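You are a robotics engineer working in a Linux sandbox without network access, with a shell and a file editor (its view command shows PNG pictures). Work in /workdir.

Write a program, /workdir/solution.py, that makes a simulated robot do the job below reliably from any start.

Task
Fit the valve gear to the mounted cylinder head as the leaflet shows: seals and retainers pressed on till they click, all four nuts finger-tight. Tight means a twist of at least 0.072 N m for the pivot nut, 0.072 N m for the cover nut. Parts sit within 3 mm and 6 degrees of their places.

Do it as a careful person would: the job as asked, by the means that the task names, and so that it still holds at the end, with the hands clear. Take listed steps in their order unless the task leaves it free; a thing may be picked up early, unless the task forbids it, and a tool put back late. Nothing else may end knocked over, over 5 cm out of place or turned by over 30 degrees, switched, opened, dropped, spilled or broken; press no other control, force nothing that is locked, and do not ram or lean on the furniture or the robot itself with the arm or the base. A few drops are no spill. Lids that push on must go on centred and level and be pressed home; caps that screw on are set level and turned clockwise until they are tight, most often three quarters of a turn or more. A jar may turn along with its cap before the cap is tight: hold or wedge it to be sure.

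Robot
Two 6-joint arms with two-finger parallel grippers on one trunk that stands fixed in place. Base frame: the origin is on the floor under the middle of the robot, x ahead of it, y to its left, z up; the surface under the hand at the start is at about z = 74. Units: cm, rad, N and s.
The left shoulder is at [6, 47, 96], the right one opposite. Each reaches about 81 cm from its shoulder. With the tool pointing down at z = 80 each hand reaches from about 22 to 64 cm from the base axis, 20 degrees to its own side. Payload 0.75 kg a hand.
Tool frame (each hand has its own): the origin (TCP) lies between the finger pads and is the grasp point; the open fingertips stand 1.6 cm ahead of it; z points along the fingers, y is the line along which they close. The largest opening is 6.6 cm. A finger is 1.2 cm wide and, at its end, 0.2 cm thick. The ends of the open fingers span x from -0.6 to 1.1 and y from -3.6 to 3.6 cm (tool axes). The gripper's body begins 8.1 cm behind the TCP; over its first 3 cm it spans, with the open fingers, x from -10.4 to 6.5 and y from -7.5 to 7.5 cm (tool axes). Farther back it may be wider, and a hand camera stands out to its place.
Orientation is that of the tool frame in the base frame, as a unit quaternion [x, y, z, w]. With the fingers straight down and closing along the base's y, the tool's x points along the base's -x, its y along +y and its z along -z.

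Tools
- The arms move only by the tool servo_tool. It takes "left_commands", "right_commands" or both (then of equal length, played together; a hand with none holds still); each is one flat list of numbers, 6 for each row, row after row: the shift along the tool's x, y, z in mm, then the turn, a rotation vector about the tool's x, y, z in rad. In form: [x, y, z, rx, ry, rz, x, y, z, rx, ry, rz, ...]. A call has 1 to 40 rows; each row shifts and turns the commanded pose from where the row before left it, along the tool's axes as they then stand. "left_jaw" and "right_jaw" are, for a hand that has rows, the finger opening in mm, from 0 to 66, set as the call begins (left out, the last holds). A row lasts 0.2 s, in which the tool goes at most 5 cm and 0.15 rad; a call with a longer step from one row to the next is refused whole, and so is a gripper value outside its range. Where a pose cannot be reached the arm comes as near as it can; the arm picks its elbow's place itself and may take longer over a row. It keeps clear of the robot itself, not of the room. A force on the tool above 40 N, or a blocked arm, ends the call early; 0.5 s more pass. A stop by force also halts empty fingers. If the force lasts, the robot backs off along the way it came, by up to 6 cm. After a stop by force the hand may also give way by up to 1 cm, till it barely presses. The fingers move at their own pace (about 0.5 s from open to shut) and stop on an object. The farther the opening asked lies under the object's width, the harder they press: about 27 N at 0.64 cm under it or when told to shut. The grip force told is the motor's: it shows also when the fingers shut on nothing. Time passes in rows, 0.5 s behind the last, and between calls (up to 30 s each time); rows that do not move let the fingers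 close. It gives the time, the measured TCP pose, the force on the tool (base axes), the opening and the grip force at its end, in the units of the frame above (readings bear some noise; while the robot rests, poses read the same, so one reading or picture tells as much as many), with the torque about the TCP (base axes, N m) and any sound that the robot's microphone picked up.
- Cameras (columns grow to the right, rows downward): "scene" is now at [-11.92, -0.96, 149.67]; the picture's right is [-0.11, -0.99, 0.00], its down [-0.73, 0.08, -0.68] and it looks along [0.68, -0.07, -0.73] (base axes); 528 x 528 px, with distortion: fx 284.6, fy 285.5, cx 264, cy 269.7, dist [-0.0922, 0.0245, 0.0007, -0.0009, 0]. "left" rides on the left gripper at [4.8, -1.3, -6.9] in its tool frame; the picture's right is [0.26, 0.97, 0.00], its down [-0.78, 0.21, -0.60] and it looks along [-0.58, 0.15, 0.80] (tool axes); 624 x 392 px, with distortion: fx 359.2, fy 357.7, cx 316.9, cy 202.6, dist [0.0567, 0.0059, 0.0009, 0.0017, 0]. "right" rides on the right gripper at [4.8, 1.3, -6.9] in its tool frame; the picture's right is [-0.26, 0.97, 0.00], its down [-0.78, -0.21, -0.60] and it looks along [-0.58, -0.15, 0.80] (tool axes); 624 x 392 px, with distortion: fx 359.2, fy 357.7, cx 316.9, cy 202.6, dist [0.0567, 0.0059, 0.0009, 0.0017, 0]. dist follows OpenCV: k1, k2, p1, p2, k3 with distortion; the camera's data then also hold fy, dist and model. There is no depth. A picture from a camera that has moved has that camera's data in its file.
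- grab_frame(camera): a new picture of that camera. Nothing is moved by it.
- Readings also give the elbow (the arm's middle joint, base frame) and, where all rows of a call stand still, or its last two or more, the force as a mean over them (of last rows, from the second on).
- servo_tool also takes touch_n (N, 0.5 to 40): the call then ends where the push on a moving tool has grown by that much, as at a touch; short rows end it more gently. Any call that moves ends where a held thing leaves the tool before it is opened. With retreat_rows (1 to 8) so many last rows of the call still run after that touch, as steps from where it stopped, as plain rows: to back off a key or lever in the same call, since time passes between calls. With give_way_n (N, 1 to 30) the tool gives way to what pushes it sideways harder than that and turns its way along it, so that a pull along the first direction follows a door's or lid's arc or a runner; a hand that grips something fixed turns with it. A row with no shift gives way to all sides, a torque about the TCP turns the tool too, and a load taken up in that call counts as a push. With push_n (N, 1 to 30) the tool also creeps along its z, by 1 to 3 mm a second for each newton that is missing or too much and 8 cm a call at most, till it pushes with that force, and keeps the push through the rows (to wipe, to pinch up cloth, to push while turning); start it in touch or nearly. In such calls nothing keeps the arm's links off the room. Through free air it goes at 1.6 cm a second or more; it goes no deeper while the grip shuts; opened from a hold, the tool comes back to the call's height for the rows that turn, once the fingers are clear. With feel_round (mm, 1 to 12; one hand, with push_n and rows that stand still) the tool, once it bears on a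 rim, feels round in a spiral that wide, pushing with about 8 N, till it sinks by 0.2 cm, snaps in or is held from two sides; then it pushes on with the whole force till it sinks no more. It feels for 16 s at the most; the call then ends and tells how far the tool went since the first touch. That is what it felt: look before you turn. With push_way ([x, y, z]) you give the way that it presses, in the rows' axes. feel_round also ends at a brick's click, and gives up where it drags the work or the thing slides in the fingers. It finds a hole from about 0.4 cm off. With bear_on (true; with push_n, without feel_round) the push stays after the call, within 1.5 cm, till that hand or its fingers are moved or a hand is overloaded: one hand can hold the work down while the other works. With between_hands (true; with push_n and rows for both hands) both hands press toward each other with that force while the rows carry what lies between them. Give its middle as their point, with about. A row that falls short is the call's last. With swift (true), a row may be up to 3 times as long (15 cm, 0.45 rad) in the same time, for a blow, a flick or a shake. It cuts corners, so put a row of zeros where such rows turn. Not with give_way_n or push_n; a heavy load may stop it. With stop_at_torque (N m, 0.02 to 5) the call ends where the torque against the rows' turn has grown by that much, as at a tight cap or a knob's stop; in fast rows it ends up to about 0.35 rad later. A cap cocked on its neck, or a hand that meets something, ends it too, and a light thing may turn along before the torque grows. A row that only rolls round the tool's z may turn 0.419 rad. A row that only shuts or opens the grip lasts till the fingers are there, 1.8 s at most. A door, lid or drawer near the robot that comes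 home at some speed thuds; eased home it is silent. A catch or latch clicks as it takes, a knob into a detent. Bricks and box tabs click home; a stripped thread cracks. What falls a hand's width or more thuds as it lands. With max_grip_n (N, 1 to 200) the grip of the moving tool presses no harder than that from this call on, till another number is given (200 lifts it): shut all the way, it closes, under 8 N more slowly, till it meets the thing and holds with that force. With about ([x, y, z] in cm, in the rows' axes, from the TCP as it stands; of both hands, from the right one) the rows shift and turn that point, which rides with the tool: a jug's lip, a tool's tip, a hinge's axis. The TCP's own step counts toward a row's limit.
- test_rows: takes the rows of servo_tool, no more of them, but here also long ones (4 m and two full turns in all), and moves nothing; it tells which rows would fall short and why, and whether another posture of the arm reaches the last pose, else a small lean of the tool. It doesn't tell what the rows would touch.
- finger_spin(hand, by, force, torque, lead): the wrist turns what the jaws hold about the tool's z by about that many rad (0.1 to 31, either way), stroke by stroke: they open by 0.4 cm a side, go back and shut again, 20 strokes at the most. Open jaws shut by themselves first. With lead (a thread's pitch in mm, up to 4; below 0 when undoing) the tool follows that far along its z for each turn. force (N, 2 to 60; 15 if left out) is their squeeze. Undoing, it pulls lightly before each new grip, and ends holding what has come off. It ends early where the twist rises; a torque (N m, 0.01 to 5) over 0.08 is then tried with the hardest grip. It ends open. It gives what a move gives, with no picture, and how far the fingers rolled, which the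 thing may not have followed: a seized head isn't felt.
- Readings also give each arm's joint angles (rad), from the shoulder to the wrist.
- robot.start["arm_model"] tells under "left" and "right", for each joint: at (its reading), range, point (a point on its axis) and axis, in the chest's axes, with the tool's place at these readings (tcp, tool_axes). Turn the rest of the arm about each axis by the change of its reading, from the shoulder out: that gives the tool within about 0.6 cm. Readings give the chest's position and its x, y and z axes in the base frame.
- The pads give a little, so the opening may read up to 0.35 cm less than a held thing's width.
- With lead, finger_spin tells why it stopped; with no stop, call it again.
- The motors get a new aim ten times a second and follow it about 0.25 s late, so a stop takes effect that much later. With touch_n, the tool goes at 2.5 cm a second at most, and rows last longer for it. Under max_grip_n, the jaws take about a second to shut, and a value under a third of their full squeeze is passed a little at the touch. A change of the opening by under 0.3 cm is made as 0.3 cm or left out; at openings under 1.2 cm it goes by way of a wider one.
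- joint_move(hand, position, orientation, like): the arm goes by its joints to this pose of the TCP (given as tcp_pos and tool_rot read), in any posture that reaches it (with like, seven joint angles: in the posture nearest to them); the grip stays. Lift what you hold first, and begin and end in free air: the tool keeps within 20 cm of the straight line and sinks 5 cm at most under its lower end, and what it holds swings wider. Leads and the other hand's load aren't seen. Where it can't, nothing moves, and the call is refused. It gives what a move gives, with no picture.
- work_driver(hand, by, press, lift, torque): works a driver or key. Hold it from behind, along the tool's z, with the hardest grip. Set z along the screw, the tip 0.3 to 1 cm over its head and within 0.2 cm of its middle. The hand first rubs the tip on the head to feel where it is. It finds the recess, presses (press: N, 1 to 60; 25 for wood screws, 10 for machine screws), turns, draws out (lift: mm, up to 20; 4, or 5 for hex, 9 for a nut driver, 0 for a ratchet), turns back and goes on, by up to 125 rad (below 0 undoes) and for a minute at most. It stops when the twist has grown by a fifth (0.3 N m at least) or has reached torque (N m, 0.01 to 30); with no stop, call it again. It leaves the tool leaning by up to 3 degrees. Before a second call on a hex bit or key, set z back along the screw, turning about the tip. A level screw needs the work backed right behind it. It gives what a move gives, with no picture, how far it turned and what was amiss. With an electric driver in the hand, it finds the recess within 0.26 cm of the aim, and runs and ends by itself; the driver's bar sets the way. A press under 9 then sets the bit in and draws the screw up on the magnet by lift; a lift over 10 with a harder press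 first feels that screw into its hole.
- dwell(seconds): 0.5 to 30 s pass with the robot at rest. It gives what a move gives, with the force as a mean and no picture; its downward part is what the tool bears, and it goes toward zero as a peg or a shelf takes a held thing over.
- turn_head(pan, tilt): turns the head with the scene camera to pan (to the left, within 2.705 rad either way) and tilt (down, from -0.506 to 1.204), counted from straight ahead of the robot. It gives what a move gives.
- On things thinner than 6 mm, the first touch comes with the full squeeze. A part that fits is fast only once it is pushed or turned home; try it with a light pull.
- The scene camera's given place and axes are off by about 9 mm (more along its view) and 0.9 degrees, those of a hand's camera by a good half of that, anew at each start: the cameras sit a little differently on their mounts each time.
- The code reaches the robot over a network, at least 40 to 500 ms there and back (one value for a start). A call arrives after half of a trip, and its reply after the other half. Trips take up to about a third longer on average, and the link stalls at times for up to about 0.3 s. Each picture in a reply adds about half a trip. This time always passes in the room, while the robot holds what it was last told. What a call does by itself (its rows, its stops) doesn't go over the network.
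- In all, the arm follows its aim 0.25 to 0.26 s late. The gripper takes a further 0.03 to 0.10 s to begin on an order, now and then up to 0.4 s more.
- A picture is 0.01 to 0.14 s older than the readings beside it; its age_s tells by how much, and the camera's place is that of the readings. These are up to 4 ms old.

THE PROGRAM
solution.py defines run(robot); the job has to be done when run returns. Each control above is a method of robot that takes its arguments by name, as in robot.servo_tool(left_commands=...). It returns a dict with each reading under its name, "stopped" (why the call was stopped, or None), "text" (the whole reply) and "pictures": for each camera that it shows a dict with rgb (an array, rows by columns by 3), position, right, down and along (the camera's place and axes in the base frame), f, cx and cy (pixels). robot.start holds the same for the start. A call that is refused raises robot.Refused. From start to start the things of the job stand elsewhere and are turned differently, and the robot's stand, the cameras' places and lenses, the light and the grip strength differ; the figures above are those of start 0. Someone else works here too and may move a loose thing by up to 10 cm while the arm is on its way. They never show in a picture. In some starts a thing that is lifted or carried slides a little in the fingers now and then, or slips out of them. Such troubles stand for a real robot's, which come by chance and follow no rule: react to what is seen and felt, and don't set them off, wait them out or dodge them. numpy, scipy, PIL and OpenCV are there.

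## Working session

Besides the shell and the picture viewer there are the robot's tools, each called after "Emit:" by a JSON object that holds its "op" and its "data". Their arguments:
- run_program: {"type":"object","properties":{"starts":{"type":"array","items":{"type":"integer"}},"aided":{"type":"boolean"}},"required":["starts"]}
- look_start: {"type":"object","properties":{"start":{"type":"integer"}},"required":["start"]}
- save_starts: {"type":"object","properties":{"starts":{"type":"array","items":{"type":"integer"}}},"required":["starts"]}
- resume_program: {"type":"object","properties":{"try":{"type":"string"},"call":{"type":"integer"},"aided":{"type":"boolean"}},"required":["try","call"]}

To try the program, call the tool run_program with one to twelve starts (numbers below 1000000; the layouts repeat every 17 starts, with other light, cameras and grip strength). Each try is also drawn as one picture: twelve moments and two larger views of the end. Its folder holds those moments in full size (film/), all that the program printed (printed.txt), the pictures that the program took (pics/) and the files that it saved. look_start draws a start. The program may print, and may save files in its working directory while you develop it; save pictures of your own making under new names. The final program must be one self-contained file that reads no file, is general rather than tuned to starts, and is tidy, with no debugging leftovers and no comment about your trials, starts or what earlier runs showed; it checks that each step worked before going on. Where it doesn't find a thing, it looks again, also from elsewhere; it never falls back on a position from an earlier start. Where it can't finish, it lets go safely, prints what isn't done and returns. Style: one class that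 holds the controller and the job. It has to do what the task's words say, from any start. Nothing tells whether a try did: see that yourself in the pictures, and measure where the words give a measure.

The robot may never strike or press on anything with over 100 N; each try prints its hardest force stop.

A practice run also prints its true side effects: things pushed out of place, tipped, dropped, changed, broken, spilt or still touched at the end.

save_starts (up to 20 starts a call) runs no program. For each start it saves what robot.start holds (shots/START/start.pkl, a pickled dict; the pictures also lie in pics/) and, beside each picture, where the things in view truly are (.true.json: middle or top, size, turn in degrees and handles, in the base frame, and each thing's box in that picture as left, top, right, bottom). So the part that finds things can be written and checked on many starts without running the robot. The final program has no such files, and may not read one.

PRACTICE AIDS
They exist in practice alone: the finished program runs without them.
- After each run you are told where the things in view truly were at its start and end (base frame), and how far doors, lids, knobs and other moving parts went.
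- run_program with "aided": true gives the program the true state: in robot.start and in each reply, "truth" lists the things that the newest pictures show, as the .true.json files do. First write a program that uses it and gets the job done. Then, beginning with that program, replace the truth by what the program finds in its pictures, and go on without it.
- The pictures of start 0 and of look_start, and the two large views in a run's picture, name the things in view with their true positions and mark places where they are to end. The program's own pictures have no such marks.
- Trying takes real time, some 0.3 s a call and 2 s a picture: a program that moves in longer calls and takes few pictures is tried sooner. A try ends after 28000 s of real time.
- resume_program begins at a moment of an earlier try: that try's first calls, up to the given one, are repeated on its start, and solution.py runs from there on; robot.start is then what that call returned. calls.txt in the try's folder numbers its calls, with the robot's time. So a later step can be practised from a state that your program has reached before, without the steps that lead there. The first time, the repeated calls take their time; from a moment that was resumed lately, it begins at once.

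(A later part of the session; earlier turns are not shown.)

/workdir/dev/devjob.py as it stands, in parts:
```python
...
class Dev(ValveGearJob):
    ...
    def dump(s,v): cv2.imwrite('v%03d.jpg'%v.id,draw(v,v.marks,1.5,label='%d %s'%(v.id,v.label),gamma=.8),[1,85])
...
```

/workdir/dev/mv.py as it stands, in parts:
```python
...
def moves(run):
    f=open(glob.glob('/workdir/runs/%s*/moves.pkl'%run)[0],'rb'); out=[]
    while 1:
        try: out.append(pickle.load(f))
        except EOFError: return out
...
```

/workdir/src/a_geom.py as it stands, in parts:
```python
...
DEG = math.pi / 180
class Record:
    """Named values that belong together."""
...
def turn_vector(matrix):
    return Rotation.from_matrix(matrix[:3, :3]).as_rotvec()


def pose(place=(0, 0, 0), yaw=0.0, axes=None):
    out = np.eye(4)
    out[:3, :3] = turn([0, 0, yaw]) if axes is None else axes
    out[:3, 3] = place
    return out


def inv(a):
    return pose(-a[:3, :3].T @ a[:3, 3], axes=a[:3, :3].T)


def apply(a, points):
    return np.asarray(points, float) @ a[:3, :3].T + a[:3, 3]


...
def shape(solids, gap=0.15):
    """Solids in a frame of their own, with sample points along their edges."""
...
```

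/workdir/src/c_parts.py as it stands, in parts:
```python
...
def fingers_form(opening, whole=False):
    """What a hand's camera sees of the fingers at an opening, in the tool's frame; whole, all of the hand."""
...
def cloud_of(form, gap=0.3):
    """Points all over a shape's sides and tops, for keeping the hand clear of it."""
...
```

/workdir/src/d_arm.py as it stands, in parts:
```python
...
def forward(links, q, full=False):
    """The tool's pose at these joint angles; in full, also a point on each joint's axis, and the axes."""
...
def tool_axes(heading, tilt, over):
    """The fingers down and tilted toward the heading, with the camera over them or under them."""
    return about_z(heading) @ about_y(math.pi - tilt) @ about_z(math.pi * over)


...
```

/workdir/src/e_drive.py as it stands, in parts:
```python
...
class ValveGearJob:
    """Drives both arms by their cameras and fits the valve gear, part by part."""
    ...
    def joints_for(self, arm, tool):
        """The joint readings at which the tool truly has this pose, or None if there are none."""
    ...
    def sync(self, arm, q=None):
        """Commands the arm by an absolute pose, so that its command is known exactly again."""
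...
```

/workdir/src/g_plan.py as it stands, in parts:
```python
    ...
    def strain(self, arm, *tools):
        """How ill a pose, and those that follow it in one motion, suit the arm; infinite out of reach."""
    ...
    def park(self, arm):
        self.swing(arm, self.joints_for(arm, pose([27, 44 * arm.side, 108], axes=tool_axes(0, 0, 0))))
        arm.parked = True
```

```bash
cd /workdir; cat dev/devjob.py; cat dev/ed.py; cat dev/plantest.py
```

```text
import sys,time,os; sys.path.insert(0,'/workdir/dev')
from common import *
load(globals(),['a_geom.py','b_view.py','c_parts.py','d_arm.py'])
exec(compile(''.join(open('/workdir/src/'+f).read() for f in sorted(os.listdir('/workdir/src')) if f[0]>='e' and f.endswith('.py')),'job','exec'))
NAME={'stem seal':'seal','valve spring':'spring','spring retainer':'retainer','guide plate':'plate','push rod':'rod','rocker arm':'rocker','pivot nut':'pivot nut','cork gasket':'gasket','rocker cover':'cover','cover nut':'cover nut'}
def from_truth(t):
    n=NAME[t['name']]; yaw=(t['yaw']+90)*DEG; c=np.array(t['centre']); z=t['foot_top_z'][0]
    if n=='plate': c=c-level(yaw)*1.11
    if n=='gasket': z=c[2]-.1
    if n in('pivot nut','cover nut'): yaw=t['yaw']*DEG
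    return n,pose([c[0],c[1],z],yaw)
class Loader(pickle.Unpickler):
    def find_class(s,m,n): return Record if n in('SimpleNamespace','Record') else super().find_class(m,n)
import types; sys.modules['rec']=types.ModuleType('rec'); sys.modules['rec'].Record=Record; Record.__module__='rec'
class Counting:
    def __init__(s,robot,job): s.r=robot; s.j=job; s.start=robot.start; s.Refused=getattr(robot,'Refused',KeyError)
    def __getattr__(s,name):
        def f(**kw):
            s.j.ncall+=1; r=getattr(s.r,name)(**kw); s.j.truth=r.get('truth') or s.j.truth; s.last=r
            extra=[l for l in r['text'].split('\n') if not l.startswith(('left_','right_','chest','head pan','clock','right joints','left joints','stops so far'))]
            if extra and name!='grab_frame': s.j.note('  !!',name,str(extra)[:170])
            return r
        return f
class Dev(ValveGearJob):
    npic=0; ncall=0; truth=(); head0=None; PICS=True
    def __init__(s,robot):
        super().__init__(robot); s.robot=Counting(robot,s); s.truth=robot.start.get('truth',())
    def note(s,*a): print('%.0f #%d'%(s.reply['clock'],s.ncall),*[np.round(x,2) if isinstance(x,(float,np.ndarray)) else x for x in a],flush=True,file=open('log.txt','a'))
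    def state(s,arm,tag):
        h=arm.holds; d=step_between(h.seated,inv(h.frame)@s.tool(arm)@h.place); s.note('   ',tag,'mm',(d[:2]*10).round(1),'z',s.height(arm),'deg',np.degrees(d[3:]).round(1),'F',arm.force.round(0),'w',arm.opening,*([s.true_near(h.thing.name,s.tool(arm)@h.place)] if tag in('past','pulled') else []))
    def tag(s,v):
        if not hasattr(v,'id'): s.npic+=1; v.id=s.npic; v.marks=[]; v.label=''; s.dump(v)
    def in_hand(s,v): s.tag(v); return super().in_hand(v)
    def look(s,arm):
        v=super().look(arm); r=s.robot.last; s.tag(v)
        if s.head0 is None and s.head: s.head0=np.array([*(np.round((s.head.pose[:2,3]-[0,2])/5)*5+[0,2]),74])
        d=dict(picture=dict(r['pictures'][arm.name]),hand=arm.name,q=v.q,opening=v.opening,pose=v.pose,mount=arm.mount,truth=r.get('truth'),holds=arm.holds and (arm.holds.thing.name,arm.holds.place),things=[(t.name,t.pose) for t in s.things],bench=arm.bench)
        pickle.dump(d,open('v%03d.pkl'%v.id,'wb'))
        return v
    def dump(s,v): cv2.imwrite('v%03d.jpg'%v.id,draw(v,v.marks,1.5,label='%d %s'%(v.id,v.label),gamma=.8),[1,85])
    def mark(s,view,thing,f):
        if hasattr(view,'id'): view.marks.append(outline(view,thing.form,f.pose,s.blockers(view,thing)).pixels); view.label+=' %s %.2f'%(thing.name,f.score); s.dump(view)
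    def search(s,view,thing,cover,*a,**k):
        f=super().search(view,thing,cover,*a,**k); d=step_between(thing.pose,f.pose); s.mark(view,thing,f)
        if hasattr(view,'id'): s.note('  v%d'%view.id,thing.name,'score %.2f len %d sur %.1f'%(f.score,f.length,f.surprise),'mm',(d[:3]*10).round(1),'deg',np.degrees(d[3:]).round(1))
        return f
    def true_near(s,name,place):
        c=[t for t in s.truth if NAME.get(t['name'])==name]
        if not c: return 'TRUE -'
        t=min(c,key=lambda t:norm(t['centre'][:2]-place[:2,3])); p=from_truth(t)[1]
        return 'TRUE %s yaw %d tilt %d'%((p[:3,3]-s.head0).round(2),np.degrees(yaw_of(p)),t['tilt'])
    def inspected(s,view,spot,head,fits,f):
        s.mark(view,spot.part,f); seat=max([g for g in fits if s.is_seated(spot,g.offset)],key=lambda g:g.sure,default=None); rest=max([g for g in fits if not s.is_seated(spot,g.offset)],key=lambda g:g.sure,default=None)
        s.note('INSPECT v%d'%view.id,spot.name,'score %.2f sure %.2f len %d'%(f.score,f.sure,f.length),'seat %.2f other %.2f'%(seat.sure if seat else 0,rest.sure if rest else 0),f.offset[:3,3],'yaw %.0f tilt %.0f'%(np.degrees(yaw_of(f.offset)),np.degrees(lean_of(f.offset))),s.is_seated(spot,f.offset),s.true_near(spot.name,s.head.pose@spot.place))
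    def show_plan(s,p,thing):
        over=p.hold.place[2,0]>0; hd=lambda P:round(np.degrees(bearing((P@p.hold.place)[:3,0]*(1 if over else -1))))
        s.note('PLAN',thing.name,thing.pose[:2,3],'%s t%d %s c%.1f at%s h%d>%d'%(p.arm.name,round(180-lean_of(p.hold.place)/DEG),'AB'[int(over)]+' skew'*(p.hold.span>p.hold.width),p.cost,apply(p.hold.place,[0,0,1.6])[:2].round(1),hd(p.start),0 if p.end is None else hd(p.end)),'' if p.final else 'RIGHT' if p.end is None else 'STAGE %s'%p.end[:2,3])
    def install(s,spot):
        if spot.done: return
        s.save('%02d'%[id(x) for x in s.seats].index(id(spot))); super().install(spot); s.note('DONE',spot.name,s.true_near(spot.name,s.head.pose@spot.place))
    def glide(s,arm,path,speed=4.0,free=True,push=None,pause=0,**o):
        q0,a0,t0,lag=arm.q.copy(),arm.aim.copy(),s.reply['clock'],arm.lag.copy(); r=super().glide(arm,path,speed,free,push,pause,**o)
        pickle.dump(dict(arm=arm.name,q0=q0,a0=a0,path=np.array(path),aim=arm.aim,q1=arm.q,way=arm.way,free=free and push is None,ok=r,t0=t0,t1=s.reply['clock'],lag=lag,synced=arm.synced,holds=arm.holds and arm.holds.thing.name,by=sys._getframe(2).f_code.co_name,links=vars(arm.links)),open('moves.pkl','ab')); return r
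    def pick(s,thing,plan):
        super().pick(thing,plan); arm=plan.arm
        if thing.name in DROPS and DROPS[thing.name] and not has_toppled(thing):
            h,a=DROPS[thing.name].pop(0); T=s.tool(arm)
            if h>0 or a: s.slide(arm,nudged(T,np.r_[0,0,h,T[:3,1]*a*DEG]),free=False)
            s.note('TESTDROP',thing.name,h,a); s.grip(arm,arm.opening+.8); arm.holds=None; s.grip(arm,0,4); arm.holds=Record(thing=thing,hold=plan.hold,place=inv(plan.hold.place)); raise Trouble('test drop')
    def shove(s,thing,push):
        s.note('  before',s.true_near(thing.name,thing.pose)); super().shove(thing,push); s.note('  after',s.true_near(thing.name,thing.pose),'expected',(thing.pose-s.head.pose)[:2,3])
    def tighten(s,spot):
        s.watch=spot; s.nw=0
        try: super().tighten(spot)
        finally: s.watch=None
    def send(s,arm,aims,opening=None,**o):
        r=super().send(arm,aims,opening,**o)
        if WATCH and getattr(s,'watch',None):
            s.nw+=1; T=inv(s.head.pose)@s.tool(arm); tip=apply(T,[0,0,1.6])
            s.note('      w','rows',len(aims),'tip',(tip-[*s.watch.place[:2,3],0]).round(2),'lean',round(180-lean_of(T)/DEG,1),'yaw',round(bearing(T[:3,0])/DEG),'F',arm.force.round(0),'w',arm.opening,arm.squeeze,s.true_near(s.watch.name,s.head.pose@s.watch.place))
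            if s.nw<WATCH: s.look(arm); s.note('       pic',s.npic)
        return r
    def recover(s,spot):
        s.ntr=getattr(s,'ntr',0)+1; s.save('t%02d'%s.ntr)
        if s.ntr>LIMIT: raise SystemError('too many troubles')
        super().recover(spot)
    def save(s,tag):
        keep=[a.view for a in s.arms]
        for a in s.arms: a.view=Record(**{k:vars(a.view)[k] for k in('f','centre','size','valid')})
        d={k:v for k,v in vars(s).items() if k not in('robot','reply','clouds')}
        pickle.dump(d,open('ck_%s.pkl'%tag,'wb')); s.note('CHECKPOINT',tag,'call',s.ncall)
        for a,v in zip(s.arms,keep): a.view=v
    @classmethod
    def resume(c,robot,path):
        s=c.__new__(c); vars(s).update(Loader(open(glob.glob(path)[0],'rb')).load()); s.robot=Counting(robot,s); s.reply=robot.start; s.ntr=0
        s.forms=part_forms(); s.clouds={n:cloud_of(f) for n,f in s.forms.items()}
        for t in s.things+[a.holds.thing for a in s.arms if a.holds]:
            if t.name!='stand': t.form=s.forms[t.name]
        vars(s).setdefault('dropped',set()); vars(s).setdefault('barren',[])
        for x,y in zip(s.seats,assembly(s.head)): x.base=s.head; x.sway=y.sway
        return s
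LIMIT=14; WATCH=0; TASK=None; DROPS={}
def main(robot,resume=None,upto=17):
    import traceback
    J=Dev.resume(robot,'/workdir/runs/'+resume) if resume else Dev(robot)
    try:
        if not resume: J.get_ready(); J.survey(); J.note('THINGS',[(t.name,round(t.sure,2)) for t in J.things])
        elif '/ck_t' in resume: J.recover(next(x for x in J.seats if not x.done))
        if TASK: J.save('S'); TASK(J)
        for spot in J.seats[:upto]: J.install(spot)
        for arm in J.arms: J.park(arm)
        J.note('FINISHED')
    except Exception: J.note('FAILED',traceback.format_exc()[-700:])
    J.note('cpu',time.process_time())

def guarded(J,f,spot,n=4):
    for _ in range(n):
        try: return f()
        except Trouble as t: J.note('TROUBLE',t); J.recover(spot)
def task_shove(J):
    for name in dict.fromkeys(s.name for s in J.seats):
        spot=[s for s in J.seats if s.name==name][-1]
        if name in('rod','gasket'): continue
        def f():
            J.seek(name)
            for thing in J.loose(name):
                if thing in J.things and (name in('rocker','pivot nut','cover nut') or not J.plan_carry(thing,spot)): J.free_up(thing,spot)
        guarded(J,f,spot)

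def lay(J,thing,angle):
    try: return lay_(J,thing,angle)
    finally: vars(J).pop("slant_in_hand",0); vars(J).pop("free_poses",0)
def lay_(J,thing,angle):
    """dev: leaves an upright part toppled by picking it and releasing it turned"""
    rows=[]
    stance=pose(axes=turn([angle*DEG,0,0])); fake=Record(**vars(thing)); name=thing.name
    keep=ValveGearJob.slant_in_hand
    def slant(t,grip):
        top=grip[:3,:3].T@stance[2,:3]
        if abs(angle)==90 and name!='rocker':
            c=unit(np.cross(grip[:3,1],UP)); top=max([grip[:3,:3].T@c,-grip[:3,:3].T@c],key=lambda v:-v[2])
        return math.acos(np.clip(-top[2],-1,1)),unit(np.cross(-UP,top))
    J.slant_in_hand=slant; P=globals()['pinches_of']
    if name=='rocker': globals()['pinches_of']=lambda n:P(n)[:1]
    plan=J.plan_righting(thing); globals()['pinches_of']=P
    if plan:
        J.show_plan(plan,thing); J.pick(thing,plan); fp=J.free_poses; J.free_poses=lambda t:[]; J.put_aside(plan.arm); del J.free_poses
    del J.slant_in_hand
    return plan
def task_topple(J,todo):
    for name,angle in todo:
        spot=[s for s in J.seats if s.name==name][-1]
        def f():
            J.seek(name)
            things=sorted(J.loose(name),key=lambda t:t.pose[0,3])
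            J.note('LAY',name,angle,any(lay(J,t,angle) for t in things))
        guarded(J,f,spot)
        for k in range(4):
            def g():
                J.seek(name); J.note('  truth',[(t['centre'],t['tilt'],t['yaw']) for t in J.truth if NAME.get(t['name'])==name],'belief',[(middle_of(t).round(1),round(lean_of(t.pose)/DEG),round(t.sure,2)) for t in J.loose(name)])
                down=[t for t in J.loose(name) if has_toppled(t)]
                if not down: return True
                plan=J.plan_carry(down[0],spot)
                if not plan: J.note('NO PLAN'); return True
                J.carry(down[0],spot,plan)
            if guarded(J,g,spot): break

def task_drop(J,names):
    rng=np.random.default_rng(int(J.head.pose[0,3]*1000))
    for name in names:
        spot=[s for s in J.seats if s.name==name][-1]
        def f():
            J.seek(name)
            rows=[(c,w,t) for t in J.loose(name) if not has_toppled(t) or name=='rod' for c,w in J.takers(t,J.ways_for(t),1)]
            if not rows: return J.note('CANNOT TAKE',name)
            c,w,thing=min(rows,key=lambda r:r[0]); arm=w.arm; J.pick(thing,Record(arm=arm,hold=w.hold,start=w.take[1]))
            places=J.free_places(thing,6)
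            for k in range(600):
                place=places[k//100%len(places)]; h=rng.uniform(2,5)
                axes=tool_axes(rng.uniform(-3,3),0,0)@turn(level(rng.uniform(0,6.3))*rng.uniform(45,80)*DEG)
                part=apply(pose(axes=axes)@arm.holds.place,thing.form.corners); tool=pose(place+[*-part.mean(0)[:2],h-part[:,2].min()],axes=axes)
                if J.strain(arm,tool)<2 and J.clearance(tool,6,thing)>1: break
            J.travel(arm,tool); J.note('DROP',name,h); thing.pose=tool@arm.holds.place; arm.holds=None; J.grip(arm,6.6); J.call('dwell',seconds=2); J.lose(thing,True); J.back_off(arm,4)
        guarded(J,f,spot)
        for k in range(5):
            def g():
                J.seek(name); J.note('  belief',[(middle_of(t).round(1).tolist(),round(lean_of(t.pose)/DEG),round(t.sure,2)) for t in J.loose(name)])
                down=[t for t in J.loose(name) if has_toppled(t)]
                if not down: return True
                plan=J.plan_carry(down[0],spot)
                if not plan: J.note('NO PLAN'); return not J.free_up(down[0],spot)
                if plan.final: plan.end=None
                J.carry(down[0],spot,plan)
            if guarded(J,g,spot): break
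def sub(f,a,b):
    s=open('/workdir/src/'+f).read(); assert s.count(a)==1,(f,s.count(a),a); open('/workdir/src/'+f,'w').write(s.replace(a,b))
def between(f,a,b,new):
    """replace from the start of a up to (not including) b"""
    s=open('/workdir/src/'+f).read(); assert s.count(a)==1,(f,s.count(a),a); i=s.index(a); j=s.index(b,i+1) if b else len(s); open('/workdir/src/'+f,'w').write(s[:i]+new+s[j:])
exec(open('/workdir/dev/devjob.py').read())
def truth_of(k):
    T={}
    for f in glob.glob(f'/workdir/shots/{k}/pics/*.true.json'):
        d=json.load(open(f)); T.update({str(t['centre']):t for t in (d if isinstance(d,list) else d.get('things',d))})
    for r in glob.glob('/workdir/runs/01[46]_start*'):
        if int(r.split('start')[1])%17==k:
            for f in sorted(glob.glob(r+'/v*.pkl'))[:8 if '014' in r else 99]: T.update({str(t['centre']):t for t in Loader(open(f,'rb')).load()['truth']})
    out=[]
    for t in T.values():
        if not any(o['name']==t['name'] and norm(np.subtract(o['centre'],t['centre']))<1 for o in out): out.append(t)
    return out
def setup(k):
    J=ValveGearJob(Record(start=pickle.load(open(f'/workdir/shots/{k}/start.pkl','rb')))); J.note=lambda *a:None
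    R=truth_of(k); T=[from_truth(t) for t in R if t['name'] in NAME]; rods=[p[:3,3] for n,p in T if n=='rod']; c=np.mean(rods,0); c[2]=74
    if len(rods)==1: c[1]=round((c[1]-22-2)/5)*5+24
    J.head=J.new_thing('head',pose(c+[9.5,-22,0])); J.things=[J.head,J.new_thing('stand',pose(c)),J.new_thing('sticks',J.head.pose@pose([3.1,-20.5,0]))]+[J.new_thing(n,p) for n,p in T]
    view=view_of(J.robot.start['pictures']['scene'],False); f=fit(view,head_form(),J.head.pose,[1.5,1.5,1,.02,.02,.02],reach=8); view.pose=J.head.pose@inv(f.pose)@view.pose
    b=J.spot_in_scene(view,"leaflet",[J.head.pose@pose([x,y,0],yaw*DEG) for x in(22,30) for y in(-12,0,12) for yaw in range(-20,21,4)],[2,2,.3,.01,.01,.1],24)
    J.things.append(J.new_thing('leaflet',b.pose))
    for t in J.things:
        if t.name=='rod': t.base=J.things[1]; t.offset=inv(t.base.pose)@t.pose
    J.seats=assembly(J.head)
    return J
if __name__=='__main__':
  for k in map(int,sys.argv[1:]):
    J=setup(k); print('== layout',k,J.head.pose[:2,3],len(J.things)-4,'parts'); T0=time.time()
    for step in [J.seats]:
        for spot in step:
            c=[t for t in J.things if t.name==spot.name and t.seat is None]
            if not c: t=J.new_thing(spot.name,J.head.pose@spot.place); t.seat=spot; J.things.append(t); continue
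            thing=max(c,key=lambda t:t.pose[1,3]*np.sign(spot.place[1,3])); out=''; t0=time.time(); at=thing.pose[:2,3]-J.head.pose[:2,3]; worst=0
            for leg in range(3):
                p=J.plan_carry(thing,spot)
                if p is None: out+=' NONE yaw %d'%np.degrees(yaw_of(thing.pose)); worst=99; break
                over=(p.hold.place[2,0]>0); tl=np.pi-lean_of(p.hold.place); hd=lambda P:round(np.degrees(bearing((P@p.hold.place)[:3,0]*(1 if over else -1)))); worst=max(worst,p.cost-2.5*(not p.final))
                out+=' [%s t%d %s c%.1f at%s h%d>%d'%(p.arm.name[0],round(tl/DEG),'AB'[int(over)]+' skew'*(p.hold.span>p.hold.width),p.cost,apply(p.hold.place,[0,0,1.6])[:2].round(1),hd(p.start),hd(p.end))
                if p.final: out+=' drop %.1f]'%(J.depth_for(p.end,p.hold.place,p.hold.width,spot,thing)[0]-spot.place[2,3]); break
                out+=' STAGE]'; thing.pose=p.end; thing.base=None
            thing.pose=J.head.pose@spot.place; thing.seat=spot
            spot.part=thing
            try:
                if spot.name in PRESSED: J.note=lambda *a:notes.append(a); notes=[]; J.shunned.clear(); J.plan_press(spot); out+=' PRESS %s h%d t%d c%.1f'%notes[0][1:]; worst=max(worst,notes[0][-1]+2); J.shunned.clear()
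                if 'nut' in spot.name: p=J.plan_strokes(spot,1.35); out+=' STROKES %s t%d %s %d'%(p.arm.name[0],round(p.tilt/DEG),'AB'[p.over],round((p.first-p.last)/DEG)); worst=max(worst,p.tilt/DEG/8)
            except Trouble as e: out+=str(e); worst=99
            if worst>4.5 or time.time()-t0>20: print('  %-9s %4.1fs'%(spot.name,time.time()-t0),at.round(1),out)
    print('  total %.0f s'%(time.time()-T0))
```

```bash
cd /workdir; grep -h -c "out of reach\|robot's body" runs/0{25,26,27,28,29,3*}_start*/log.txt 2>/dev/null | tr '\n' ' '; echo; grep -H "robot's body\|robot itself\|out of reach" runs/0{28,29,3*}_start*/log.txt | cut -c1-330 | head -50
```

```text
0 1 0 0 0 0 1 0 0 0 0 0 0 0 0 0 0 0 41 8 0 
runs/028_start37/log.txt:708 #383 TROUBLE a pose is out of reach
runs/028_start50/log.txt:789 #335 TROUBLE a pose is out of reach
runs/033_start11/log.txt:1406 #548   !! servo_tool ["left hand out of reach, approached as far as the arm can: row 10 (row 10: the arm would meet the robot's body; short by 0.3 cm and 0.07 rad)"]
runs/033_start11/log.txt:1415 #552   !! servo_tool ["left hand out of reach, approached as far as the arm can: row 5 (row 5: the arm would meet the robot's body; short by 0.5 cm and 0.07 rad)"]
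runs/033_start11/log.txt:1422 #555   !! servo_tool ["left hand out of reach, approached as far as the arm can: row 13 (row 13: the arm would meet the robot's body; short by 0.6 cm and 0.14 rad)"]
runs/033_start11/log.txt:1425 #556   !! servo_tool ["left hand out of reach, approached as far as the arm can: row 1 (row 1: the arm would meet the robot's body; short by 0.4 cm and 0.105 rad)"]
runs/033_start11/log.txt:1429 #557   !! servo_tool ["left hand out of reach, approached as far as the arm can: row 1 (row 1: the arm would meet the robot's body; short by 3.0 cm and 0.14 rad)"]
runs/033_start11/log.txt:1437 #561   !! servo_tool ['left hand out of reach, approached as far as the arm can: row 23 (row 23: joint 6 at its end (1 is at the shoulder); short by 0.9 cm and 0.035 rad)']
runs/033_start11/log.txt:1447 #564   !! servo_tool ['left hand out of reach, approached as far as the arm can: row 2 (row 2: joint 6 at its end (1 is at the shoulder); short by 2.0 cm and 0.14 rad)']
runs/033_start11/log.txt:1450 #565   !! servo_tool ['left hand out of reach, approached as far as the arm can: row 4 (row 4: joint 6 at its end (1 is at the shoulder); short by 1.1 cm and 0.052 rad)']
runs/033_start11/log.txt:1454 #568   !! servo_tool ['left hand out of reach, approached as far as the arm can: row 1 (row 1: joint 6 at its end (1 is at the shoulder); short by 1.9 cm and 0.122 rad)']
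runs/033_start11/log.txt:1457 #569   !! servo_tool ["left hand out of reach, approached as far as the arm can: row 1 (row 1: the arm would meet the robot's body; short by 1.2 cm and 0.07 rad)"]
runs/033_start11/log.txt:1460 #572   !! servo_tool ["left hand out of reach, approached as far as the arm can: row 1 (row 1: the arm would meet the robot's body; short by 2.3 cm and 0.14 rad)"]
runs/033_start11/log.txt:1463 #573   !! servo_tool ["left hand out of reach, approached as far as the arm can: row 1 (row 1: the arm would meet the robot's body; short by 2.3 cm and 0.122 rad)"]
runs/033_start11/log.txt:1466 #576   !! servo_tool ["left hand out of reach, approached as far as the arm can: row 1 (row 1: the arm would meet the robot's body; short by 2.3 cm and 0.14 rad)"]
runs/033_start11/log.txt:1469 #577   !! servo_tool ["left hand out of reach, approached as far as the arm can: row 1 (row 1: the arm would meet the robot's body; short by 2.3 cm and 0.122 rad)"]
runs/033_start11/log.txt:1472 #580   !! servo_tool ["left hand out of reach, approached as far as the arm can: row 1 (row 1: the arm would meet the robot's body; short by 2.3 cm and 0.14 rad)"]
runs/033_start11/log.txt:1475 #581   !! servo_tool ["left hand out of reach, approached as far as the arm can: row 1 (row 1: the arm would meet the robot's body; short by 2.3 cm and 0.122 rad)"]
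runs/033_start11/log.txt:1478 #584   !! servo_tool ["left hand out of reach, approached as far as the arm can: row 1 (row 1: the arm would meet the robot's body; short by 2.4 cm and 0.14 rad)"]
runs/033_start11/log.txt:1481 #585   !! servo_tool ["left hand out of reach, approached as far as the arm can: row 1 (row 1: the arm would meet the robot's body; short by 2.3 cm and 0.122 rad)"]
runs/033_start11/log.txt:1484 #588   !! servo_tool ["left hand out of reach, approached as far as the arm can: row 1 (row 1: the arm would meet the robot's body; short by 2.4 cm and 0.14 rad)"]
runs/033_start11/log.txt:1487 #589   !! servo_tool ["left hand out of reach, approached as far as the arm can: row 1 (row 1: the arm would meet the robot's body; short by 2.3 cm and 0.122 rad)"]
runs/033_start11/log.txt:1490 #592   !! servo_tool ["left hand out of reach, approached as far as the arm can: row 1 (row 1: the arm would meet the robot's body; short by 2.4 cm and 0.14 rad)"]
runs/033_start11/log.txt:1493 #593   !! servo_tool ["left hand out of reach, approached as far as the arm can: row 1 (row 1: the arm would meet the robot's body; short by 2.3 cm and 0.122 rad)"]
runs/033_start11/log.txt:1496 #596   !! servo_tool ["left hand out of reach, approached as far as the arm can: row 1 (row 1: the arm would meet the robot's body; short by 2.4 cm and 0.14 rad)"]
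runs/033_start11/log.txt:1499 #597   !! servo_tool ["left hand out of reach, approached as far as the arm can: row 1 (row 1: the arm would meet the robot's body; short by 2.4 cm and 0.122 rad)"]
runs/033_start11/log.txt:1502 #600   !! servo_tool ['left hand out of reach, approached as far as the arm can: row 1 (row 1: joint 6 at its end (1 is at the shoulder); short by 2.4 cm and 0.14 rad)']
runs/033_start11/log.txt:1505 #601   !! servo_tool ["left hand out of reach, approached as far as the arm can: row 1 (row 1: the arm would meet the robot's body; short by 2.4 cm and 0.122 rad)"]
runs/033_start11/log.txt:1508 #604   !! servo_tool ['left hand out of reach, approached as far as the arm can: row 1 (row 1: joint 6 at its end (1 is at the shoulder); short by 2.5 cm and 0.14 rad)']
runs/033_start11/log.txt:1511 #605   !! servo_tool ["left hand out of reach, approached as far as the arm can: row 1 (row 1: the arm would meet the robot's body; short by 2.3 cm and 0.122 rad)"]
runs/033_start11/log.txt:1514 #608   !! servo_tool ['left hand out of reach, approached as far as the arm can: row 1 (row 1: joint 6 at its end (1 is at the shoulder); short by 2.5 cm and 0.14 rad)']
runs/033_start11/log.txt:1517 #609   !! servo_tool ["left hand out of reach, approached as far as the arm can: row 1 (row 1: the arm would meet the robot's body; short by 2.3 cm and 0.122 rad)"]
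runs/033_start11/log.txt:1520 #612   !! servo_tool ['left hand out of reach, approached as far as the arm can: row 1 (row 1: joint 6 at its end (1 is at the shoulder); short by 2.5 cm and 0.14 rad)']
runs/033_start11/log.txt:1523 #613   !! servo_tool ["left hand out of reach, approached as far as the arm can: row 1 (row 1: the arm would meet the robot's body; short by 2.4 cm and 0.122 rad)"]
runs/033_start11/log.txt:1526 #616   !! servo_tool ["left hand out of reach, approached as far as the arm can: row 1 (row 1: the arm would meet the robot's body; short by 2.5 cm and 0.14 rad)"]
runs/033_start11/log.txt:1529 #617   !! servo_tool ["left hand out of reach, approached as far as the arm can: row 1 (row 1: the arm would meet the robot's body; short by 2.4 cm and 0.122 rad)"]
runs/033_start11/log.txt:1532 #620   !! servo_tool ["left hand out of reach, approached as far as the arm can: row 1 (row 1: the arm would meet the robot's body; short by 2.6 cm and 0.14 rad)"]
runs/033_start11/log.txt:1535 #621   !! servo_tool ["left hand out of reach, approached as far as the arm can: row 1 (row 1: the arm would meet the robot's body; short by 2.4 cm and 0.122 rad)"]
runs/033_start11/log.txt:1538 #624   !! servo_tool ["left hand out of reach, approached as far as the arm can: row 1 (row 1: the arm would meet the robot's body; short by 2.6 cm and 0.14 rad)"]
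runs/033_start11/log.txt:1541 #625   !! servo_tool ["left hand out of reach, approached as far as the arm can: row 1 (row 1: the arm would meet the robot's body; short by 2.4 cm and 0.122 rad)"]
runs/033_start11/log.txt:1544 #628   !! servo_tool ["left hand out of reach, approached as far as the arm can: row 1 (row 1: the arm would meet the robot's body; short by 2.6 cm and 0.14 rad)"]
runs/033_start11/log.txt:1547 #629   !! servo_tool ["left hand out of reach, approached as far as the arm can: row 1 (row 1: the arm would meet the robot's body; short by 2.5 cm and 0.122 rad)"]
runs/033_start11/log.txt:1550 #632   !! servo_tool ["left hand out of reach, approached as far as the arm can: row 1 (row 1: the arm would meet the robot's body; short by 2.6 cm and 0.14 rad)"]
runs/033_start19/log.txt:783 #320   !! servo_tool ["left hand out of reach, approached as far as the arm can: row 24 (row 24: the arm would meet the robot's body; short by 0.2 cm and 0.07 rad)"]
runs/033_start19/log.txt:788 #321   !! servo_tool ["left hand out of reach, approached as far as the arm can: row 1 (row 1: the arm would meet the robot's body; short by 1.3 cm and 0.14 rad)"]
runs/033_start19/log.txt:789 #323   !! servo_tool ['left hand out of reach, approached as far as the arm can: row 13 (row 13: joint 4 at its end (1 is at the shoulder); short by 0.7 cm and 0.157 rad)']
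runs/033_start19/log.txt:795 #325   !! servo_tool ['left hand out of reach, approached as far as the arm can: row 1 (row 1: joint 4 at its end (1 is at the shoulder); short by 0.4 cm and 0.105 rad)']
runs/033_start19/log.txt:796 #327   !! servo_tool ['left hand out of reach, approached as far as the arm can: row 1 (row 1: joint 4 at its end (1 is at the shoulder); short by 0.1 cm and 0.07 rad)']
runs/033_start19/log.txt:800 #330   !! servo_tool ['left hand out of reach, approached as far as the arm can: row 1 (row 1: joint 4 at its end (1 is at the shoulder); short by 0.3 cm and 0.105 rad)']
runs/033_start19/log.txt:803 #333   !! servo_tool ['left hand out of reach, approached as far as the arm can: row 3 (row 3: joint 4 at its end (1 is at the shoulder); short by 0.9 cm and 0.157 rad)']
```

```bash
cd /workdir; cat dev/mv.py; cat dev/common.py | head -40; ls runs | tail -30
```

```text
import sys; sys.path.insert(0,'/workdir/dev')
from common import *
load(globals(),['a_geom.py','b_view.py','c_parts.py','d_arm.py'])
def moves(run):
    f=open(glob.glob('/workdir/runs/%s*/moves.pkl'%run)[0],'rb'); out=[]
    while 1:
        try: out.append(pickle.load(f))
        except EOFError: return out
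if __name__=='__main__':
    for m in moves(sys.argv[1]):
        if float(sys.argv[2])<=m['t1']<=float(sys.argv[3]):
            L=Record(**m['links']); g=m['path'][-1]
            d=step_between(forward(L,g),forward(L,m['q1']))
            print('%.0f %-12s'%(m['t1'],m['by']),'q',m['q1'].round(2) if len(sys.argv)>4 else '','move',np.degrees(g-m['q0']).round(1),'aim-q',np.degrees(m['aim']-m['q1']).round(2),'miss',np.degrees(m['q1']-g).round(2),(d[:3]*10).round(1))
import sys,glob,pickle,json
import numpy as np
np.set_printoptions(precision=2,suppress=True,linewidth=200)
def load(g,files):
    for f in files: exec(compile(open('/workdir/src/'+f).read(),'/workdir/src/'+f,'exec'),g)
def shots_of(run): return pickle.load(open(glob.glob(f'/workdir/runs/{run}*')[0]+'/log.pkl','rb'))
def tile(ims,cols,out):
    import cv2
    H=max(i.shape[0] for i in ims);W=max(i.shape[1] for i in ims)
    ims=[cv2.copyMakeBorder(i,0,H-i.shape[0],0,W-i.shape[1],0) for i in ims]
    while len(ims)%cols: ims.append(ims[0]*0)
    cv2.imwrite(out,np.vstack([np.hstack(ims[i:i+cols]) for i in range(0,len(ims),cols)]))
def draw(view,pix,sc=2,box=None,label='',gamma=1):
    import cv2
    if box is None: box=(0,0,*view.size)
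    x0,y0,x1,y1=[int(v) for v in box]; x0=max(x0,0);y0=max(y0,0)
    im=((view.rgb[y0:y1,x0:x1,::-1]/255)**gamma*255).astype(np.uint8); im=cv2.resize(im,None,fx=sc,fy=sc,interpolation=cv2.INTER_CUBIC)
    cols=[(0,0,255),(0,200,0),(255,0,0),(255,0,255),(0,200,255)]
    for k,P in enumerate(pix):
        for u,v in P:
            a,b=int(round((u-x0+.5)*sc-.5)),int(round((v-y0+.5)*sc-.5))
            if 0<=a<im.shape[1]-1 and 0<=b<im.shape[0]-1: im[b:b+(2 if sc>2.5 else 1),a:a+(2 if sc>2.5 else 1)]=cols[k%5]
    cv2.putText(im,label,(4,14),0,.45,(0,255,255),1)
    return im
022_start30
023_start19
023_start23
023_start29
023_start30
024_start23
025_start29
026_start29
027_start4
028_start36
028_start37
028_start39
028_start43
028_start44
028_start47
028_start50
028_start51
029_start1
029_start14
029_start4
029_start5
030_start1
031_start1
032_start0
032_start11
032_start12
032_start3
033_start11
033_start19
033_start27
```

```bash
cd /workdir; cat > dev/trunk.py <<'E'
exec(open('/workdir/dev/mv.py').read().split("if __name__")[0])
hand=cloud_of(fingers_form(6.6,True),1.0); shell=cloud_of(shape(fingers_form(6.6, True).solids[-4:]), 1.5)
for run,ts in (('033_start11',(1406,1415,1422,1425)),('033_start19',(783,788))):
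    for m in moves(run):
        if any(abs(m['t1']-t)<1.0 for t in ts):
            L=Record(**m['links']); print(run,round(m['t1']),m['by'],len(m['path']))
            for q in [m['q0'],*m['path'][::max(len(m['path'])//6,1)],m['path'][-1],m['q1']]:
                T,pts,_=forward(L,q,True); P=apply(T,hand); k=np.argmin(np.maximum(P[:,0]-18.2,P[:,2]-86.3))
                print('   q',np.degrees(q).round(),'tcp',T[:3,3].round(1),'z',T[:3,2].round(2),'wrist',pts[3].round(1),'nearest',P[k].round(1),hand[k].round(1))
E
OMP_NUM_THREADS=1 python3 dev/trunk.py; sed -n '/^1380/,/^1430/p' runs/033_start11/log.txt | cut -c1-200 | tail -30
```

```text
033_start11 1406 travel 79
   q [-46.  19. 114. -70.  51. 107.] tcp [24.9  6.2 89.1] z [-0.35 -0.7  -0.62] wrist [ 31.8  20.2 101.5] nearest [21.2  5.7 89.1] [-0.6 -3.4  1.6]
   q [-46.  19. 114. -70.  51. 107.] tcp [24.9  6.2 89.1] z [-0.35 -0.7  -0.62] wrist [ 31.8  20.2 101.5] nearest [21.2  5.7 89.1] [-0.6 -3.4  1.6]
   q [-53.  17. 115. -48.  52. 100.] tcp [20.1  9.1 86.5] z [-0.41 -0.43 -0.8 ] wrist [ 28.3  17.7 102.5] nearest [16.8 10.7 85.3] [ 0.6 -3.4  1.6]
   q [-59.  16. 116. -26.  53.  94.] tcp [18.3 12.5 84.8] z [-0.31 -0.16 -0.94] wrist [ 24.5  15.7 103.5] nearest [15.6 14.7 83.6] [ 0.  -3.3  1.6]
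   q [-66.  14. 116.  -4.  54.  87.] tcp [19.1 14.9 84.6] z [-0.07  0.03 -1.  ] wrist [ 20.5  14.3 104.5] nearest [16.7 17.7 84.1] [-0.6 -3.6  0.8]
   q [-73.  12. 117.  18.  54.  80.] tcp [21.2 15.3 86.2] z [ 0.24  0.1  -0.97] wrist [ 16.4  13.3 105.5] nearest [18.7 19.1 86.8] [-1.2 -4.4 -0.8]
   q [-79.  10. 118.  41.  55.  73.] tcp [23.1 13.2 89.6] z [ 0.54  0.02 -0.84] wrist [ 12.3  12.9 106.4] nearest [21.5 17.5 89.6] [-1.2 -4.4 -0.8]
   q [-86.   8. 118.  61.  55.  67.] tcp [23.3  9.6 94.2] z [ 0.74 -0.17 -0.66] wrist [  8.6  12.9 107.3] nearest [23.5  6.  92.8] [-0.6  3.4  1.6]
   q [-86.   8. 118.  61.  55.  67.] tcp [23.3  9.6 94.2] z [ 0.74 -0.17 -0.66] wrist [  8.6  12.9 107.3] nearest [23.5  6.  92.8] [-0.6  3.4  1.6]
   q [-85.   8. 118.  61.  55.  66.] tcp [23.4  9.5 94.2] z [ 0.74 -0.17 -0.66] wrist [  8.7  13.  107.3] nearest [ 9.7 15.1 92.9] [-10.4  -3.  -10.2]
033_start11 1415 travel 28
   q [-70.  11. 121.  11.  39.  57.] tcp [21.  13.1 84.5] z [ 0.17 -0.11 -0.98] wrist [ 17.6  15.3 104.1] nearest [16.4 15.5 85.1] [-1.4 -4.7 -1.6]
   q [-70.  11. 121.  11.  39.  57.] tcp [21.  13.1 84.5] z [ 0.17 -0.11 -0.98] wrist [ 17.6  15.3 104.1] nearest [16.4 15.5 85.1] [-1.4 -4.7 -1.6]
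   q [-67.  13. 118.   5.  41.  63.] tcp [22.1 12.8 84.1] z [ 0.11 -0.09 -0.99] wrist [ 19.9  14.7 103.9] nearest [17.5 15.2 85. ] [-1.4 -4.7 -1.6]
   q [-64.  16. 115.  -0.  43.  70.] tcp [23.1 12.4 83.7] z [ 0.04 -0.09 -1.  ] wrist [ 22.3  14.3 103.6] nearest [18.2 14.9 85.7] [-1.7 -5.  -2.4]
   q [-60.  18. 112.  -6.  46.  77.] tcp [24.2 12.  83.4] z [-0.03 -0.1  -0.99] wrist [ 24.7  14.  103.3] nearest [19.  14.5 86.5] [-2.  -5.4 -3.2]
   q [-57.  21. 109. -12.  48.  83.] tcp [25.3 11.4 83.2] z [-0.1  -0.13 -0.99] wrist [ 27.3  14.  102.9] nearest [19.8 14.9 88. ] [-1.9 -6.3 -4.6]
   q [-54.  23. 106. -18.  50.  90.] tcp [26.5 10.8 83.1] z [-0.16 -0.17 -0.97] wrist [ 29.8  14.2 102.6] nearest [21.1 14.3 89.1] [-2.5 -6.4 -5.5]
   q [-51.  25. 103. -23.  52.  97.] tcp [27.9 10.1 83.2] z [-0.22 -0.22 -0.95] wrist [ 32.4  14.5 102.1] nearest [22.9 14.  89.2] [-2.5 -6.4 -5.5]
   q [-49.  27. 101. -26.  54. 100.] tcp [28.7  9.8 83.1] z [-0.25 -0.25 -0.93] wrist [ 33.7  14.8 101.8] nearest [23.6 15.4 91.6] [-2.4 -7.6 -8.1]
   q [-69.  28.  94.   7.  65. 104.] tcp [23.6  8.4 84.2] z [ 0.06  0.15 -0.99] wrist [ 22.4   5.4 103.9] nearest [20.7 13.2 88.8] [-2.2 -5.7 -4. ]
033_start11 1425 recover 6
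   q [-81.  26. 102.  27.  66. 110.] tcp [20.2 10.2 83.7] z [ 0.38  0.24 -0.89] wrist [ 12.6   5.4 101.5] nearest [15.4  5.8 84. ] [-2.   5.4 -3.2]
   q [-81.  26. 102.  27.  67. 110.] tcp [20.  10.1 84.5] z [ 0.38  0.24 -0.89] wrist [ 12.4   5.2 102.4] nearest [15.9  6.  84.3] [-1.7  5.  -2.4]
   q [-82.  25. 101.  26.  68. 111.] tcp [19.8 10.  85.4] z [ 0.38  0.24 -0.89] wrist [ 12.2   5.1 103.2] nearest [16.3  6.2 84.7] [-1.4  4.7 -1.6]
   q [-82.  24. 100.  26.  70. 111.] tcp [19.6  9.9 86.3] z [ 0.38  0.24 -0.89] wrist [ 12.    5.  104.1] nearest [16.8  6.4 85. ] [-1.2  4.4 -0.8]
   q [-82.  23. 100.  26.  71. 112.] tcp [19.4  9.8 87.1] z [ 0.38  0.24 -0.89] wrist [ 11.8   4.9 104.9] nearest [17.2  6.7 85.4] [-0.9  4.1  0. ]
   q [-82.  23.  99.  25.  72. 112.] tcp [19.2  9.6 88. ] z [ 0.38  0.24 -0.89] wrist [ 11.6   4.8 105.8] nearest [17.7  7.1 85.8] [-0.6  3.6  0.8]
   q [-83.  22.  98.  25.  74. 113.] tcp [19.   9.5 88.8] z [ 0.38  0.24 -0.89] wrist [ 11.4   4.6 106.7] nearest [18.   7.3 86. ] [-0.6  3.4  1.6]
   q [-83.  22.  98.  25.  74. 113.] tcp [19.   9.5 88.8] z [ 0.38  0.24 -0.89] wrist [ 11.4   4.6 106.7] nearest [18.   7.3 86. ] [-0.6  3.4  1.6]
   q [-98.  17. 143.  95.  64. 116.] tcp [19.5 15.2 87.5] z [ 0.85 -0.36 -0.38] wrist [ 2.4 22.4 95. ] nearest [12.7 16.4 83.3] [ 2.   6.3 -4.6]
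033_start19 783 f 8
   q [ -48.   31.  125. -145.   29.  -57.] tcp [33.8  8.3 78.5] z [ 0.28 -0.72 -0.63] wrist [28.2 22.7 91.1] nearest [19.9 18.2 82.6] [-10.4   3.5 -13.6]
   q [ -47.   29.  126. -144.   28.  -58.] tcp [33.7  8.6 79.3] z [ 0.28 -0.72 -0.63] wrist [28.1 23.  92. ] nearest [19.8 18.5 83.4] [-10.4   3.5 -13.6]
   q [ -47.   28.  126. -143.   28.  -59.] tcp [33.6  8.9 80.2] z [ 0.28 -0.72 -0.63] wrist [27.9 23.3 92.8] nearest [19.7 18.8 84.3] [-10.4   3.5 -13.6]
   q [ -47.   26.  127. -141.   27.  -61.] tcp [33.5  9.2 81. ] z [ 0.28 -0.72 -0.63] wrist [27.8 23.5 93.7] nearest [19.6 19.1 85.1] [-10.4   3.5 -13.6]
   q [ -47.   24.  128. -140.   26.  -62.] tcp [33.4  9.5 81.9] z [ 0.28 -0.72 -0.63] wrist [27.7 23.8 94.5] nearest [19.5 19.3 86. ] [-10.4   3.5 -13.6]
   q [ -47.   22.  129. -138.   25.  -64.] tcp [33.3  9.7 82.7] z [ 0.29 -0.72 -0.63] wrist [27.6 24.1 95.4] nearest [19.4 19.6 86.8] [-10.4   3.5 -13.6]
   q [ -46.   20.  129. -136.   24.  -66.] tcp [33.2 10.  83.6] z [ 0.29 -0.72 -0.63] wrist [27.5 24.4 96.3] nearest [19.3 19.9 87.7] [-10.4   3.5 -13.6]
   q [ -46.   18.  130. -134.   23.  -68.] tcp [33.1 10.3 84.4] z [ 0.29 -0.72 -0.63] wrist [27.4 24.6 97.1] nearest [19.7 18.9 87.4] [-10.4   3.5 -11.9]
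   q [ -46.   17.  130. -131.   23.  -71.] tcp [33.1 10.6 85.3] z [ 0.29 -0.72 -0.63] wrist [27.3 24.9 98. ] nearest [19.9 18.6 87.7] [-10.4   3.5 -11.1]
   q [ -46.   17.  130. -131.   23.  -71.] tcp [33.1 10.6 85.3] z [ 0.29 -0.72 -0.63] wrist [27.3 24.9 98. ] nearest [19.9 18.6 87.7] [-10.4   3.5 -11.1]
   q [ -46.   16.  130. -130.   22.  -72.] tcp [33.  10.6 85.3] z [ 0.29 -0.71 -0.64] wrist [27.2 24.8 98.1] nearest [19.8 18.6 87.9] [-10.4   3.5 -11.1]
033_start19 789 travel 116
   q [ -46.   16.  130. -130.   22.  -72.] tcp [33.  10.6 85.3] z [ 0.29 -0.71 -0.64] wrist [27.2 24.8 98.1] nearest [19.8 18.6 87.9] [-10.4   3.5 -11.1]
   q [ -46.   15.  130. -130.   22.  -72.] tcp [33.1 10.3 86.5] z [ 0.29 -0.73 -0.62] wrist [27.2 24.9 98.9] nearest [20.4 18.9 88.2] [-10.4   2.6 -11.1]
   q [-51.  15. 126. -98.  27. -48.] tcp [27.1  7.  86.6] z [ 0.03 -0.75 -0.66] wrist [26.5 22.  99.8] nearest [20.7 14.5 88.8] [-2.7  6.4 -7.2]
   q [-55.  16. 122. -65.  32. -24.] tcp [22.1  7.2 85.1] z [-0.17 -0.6  -0.78] wrist [ 25.4  19.2 100.7] nearest [18.3 13.8 86.4] [ 2.2  6.  -4.3]
   q [-59.  17. 119. -33.  37.   0.] tcp [20.5  9.6 83.4] z [-0.17 -0.34 -0.92] wrist [ 24.   16.5 101.8] nearest [17.5  7.2 85.7] [ 1.1 -4.4 -0.8]
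   q [-64.  17. 115.  -0.  42.  25.] tcp [23.2 11.8 83.1] z [ 0.05 -0.1  -0.99] wrist [ 22.3  13.9 102.9] nearest [17.7 13.6 85.8] [ 1.6 -5.4 -3.2]
   q [-68.  18. 111.  32.  47.  49.] tcp [28.6 11.4 85.9] z [ 0.42 -0.   -0.91] wrist [ 20.2  11.4 104.1] nearest [20.7 14.5 88.4] [-2.5 -6.4 -5.5]
   q [-73.  18. 107.  65.  51.  73.] tcp [33.2  7.4 92.7] z [ 0.77 -0.09 -0.63] wrist [ 17.9   9.2 105.3] nearest [18.5  6.1 91.1] [-10.4   3.  -10.2]
   q [-73.  18. 107.  65.  51.  73.] tcp [33.2  7.4 92.7] z [ 0.77 -0.09 -0.63] wrist [ 17.9   9.2 105.3] nearest [18.5  6.1 91.1] [-10.4   3.  -10.2]
   q [-60.  17. 118. -32.  37.   1.] tcp [20.5  9.7 83.4] z [-0.17 -0.33 -0.93] wrist [ 23.9  16.3 101.9] nearest [17.5  7.2 84.9] [ 0.9 -4.1  0. ]
1380 #534   v176 spring score 0.58 len 97 sur 1.0 mm [ 0.4  0.1 -0.8] deg [ 1.8  0.6 -0.2]
1380 #534   v176 head score 0.77 len 281 sur 0.7 mm [-0.  -0.2  0.1] deg [-0.1  0.3 -0.1]
1380 #534   v176 rocker score 0.78 len 126 sur 1.1 mm [ 0.4  0.  -1.3] deg [-0.4  1.   0.4]
1380 #534   v176 retainer score 0.00 len 0 sur 0.0 mm [0. 0. 0.] deg [0. 0. 0.]
1383 #536   v177 spring score 0.58 len 109 sur 2.2 mm [ 0.4  0.1 -2.8] deg [0.6 0.3 0.6]
1383 #536   v177 rocker score 0.73 len 142 sur 1.0 mm [ 0.2  0.2 -0.6] deg [-0.1  0.8  0.1]
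1388 #540 gripped spring 2.21 32.8
1396 #542 DROP spring 4.82
1406 #547   v178 head score 0.74 len 174 sur 1.5 mm [ 0.7 -0.3 -0.9] deg [-0.2 -0.9  0. ]
1406 #547    finds [('sticks', 0.82, 0), ('rocker', 1.06, 0), ('cover nut', 1.05, 0), ('cover nut', 1.03, 0), ('seal', 0.99, 0), ('pivot nut', 0.98, 0), ('spring', 0.93, 0), ('retainer', 0.89, 0), ('s
1406 #548   !! servo_tool ["left hand out of reach, approached as far as the arm can: row 10 (row 10: the arm would meet the robot's body; short by 0.3 cm and 0.07 rad)"]
1411 #549   v179 head score 0.00 len 0 sur 0.0 mm [0. 0. 0.] deg [0. 0. 0.]
1415 #551   v180 head score 0.00 len 0 sur 0.0 mm [0. 0. 0.] deg [0. 0. 0.]
1415 #551    examined spring [23.66  4.64 75.12] [0.77 0.4  0.54 0.33] [0.85 0.39 0.8  0.27] 90.0 TRUE [-21.1   2.6  -0.4] yaw -117 tilt 90
1415 #551 explored left 52.62 {}
1415 #551   belief [([35.7, -6.0, 75.5], 0, np.float64(1.06)), ([23.8, 4.4, 75.1], 90, np.float64(0.85))]
1415 #551 PLAN spring [24.52  5.73] left t130 A c1.7 at[-0.  -0.4] h-118>0 RIGHT
1415 #552   !! servo_tool ["left hand out of reach, approached as far as the arm can: row 5 (row 5: the arm would meet the robot's body; short by 0.5 cm and 0.07 rad)"]
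1420 #553   v181 spring score 0.72 len 55 sur 1.5 mm [-1.3  2.8 -0.9] deg [-2.8  1.4  0.5]
1420 #553   v181 retainer score 0.00 len 0 sur 0.0 mm [0. 0. 0.] deg [0. 0. 0.]
1420 #553 TROUBLE the spring lies otherwise than it seemed from afar
1420 #553 CHECKPOINT t10 call 553
1422 #555   !! servo_tool ["left hand out of reach, approached as far as the arm can: row 13 (row 13: the arm would meet the robot's body; short by 0.6 cm and 0.14 rad)"]
1425 #555   belief [([35.7, -6.0, 75.5], 0, np.float64(1.06)), ([23.7, 4.7, 75.1], 89, np.float64(0.85))]
1425 #555 PLAN spring [24.39  6.01] left t134 A c1.7 at[ 0.  -0.4] h-117>0 RIGHT
1425 #556   !! servo_tool ["left hand out of reach, approached as far as the arm can: row 1 (row 1: the arm would meet the robot's body; short by 0.4 cm and 0.105 rad)"]
1429 #557   !! servo_tool ["left hand out of reach, approached as far as the arm can: row 1 (row 1: the arm would meet the robot's body; short by 3.0 cm and 0.14 rad)"]
1430 #558   v182 spring score 0.00 len 0 sur 0.0 mm [0. 0. 0.] deg [0. 0. 0.]
```

```bash
cd /workdir; cat > solution.py <<'E'
import os; os.environ['OMP_NUM_THREADS']=os.environ['OPENBLAS_NUM_THREADS']='1'
exec(open('/workdir/dev/devjob.py').read())
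def run(robot):
    J=ValveGearJob(robot); J.note=lambda *a:None
    for arm in J.arms: J.sync(arm,arm.q)
    for arm in J.arms: J.park(arm)
    arm=J.arms[0]; out=[]; rng=np.random.default_rng(0)
    J.sync(arm)
    while len(out)<500:
        y=rng.uniform(-8,42); z=rng.uniform(76,100); tilt=rng.uniform(0,50)*DEG; axes=tool_axes(rng.uniform(-3.14,3.14),tilt,rng.integers(2))
        xs=np.arange(36,11,-1.0); T=[pose([x,y,z],axes=axes) for x in xs]
        n=next((k for k,t in enumerate(T) if J.strain(arm,T[0],t)==math.inf),len(T))
        if n<12: continue
        T=T[:n]; q0=J.joints_for(arm,T[0]); q1=arm.aim
        mids=[forward(arm.links,q0*s+q1*(1-s)-np.array([0,.35,0,0,0,0])*math.sin(s*math.pi)) for s in np.linspace(0,1,9)[1:-1]]
        rows=[]; last=arm.command
        for t in mids+T:
            r=inv(last)@t; rows+=[*r[:3,3]*10,*turn_vector(r)]; last=t
        try: text=robot.test_rows(left_commands=[float(v) for v in rows])['text']
        except robot.Refused as e: text='REFUSED '+str(e)
        out.append((T,text))
        if len(out)<6: print(text[:700])
    pickle.dump(out,open('probe.pkl','wb'))
E
```

```text
(no output)
```

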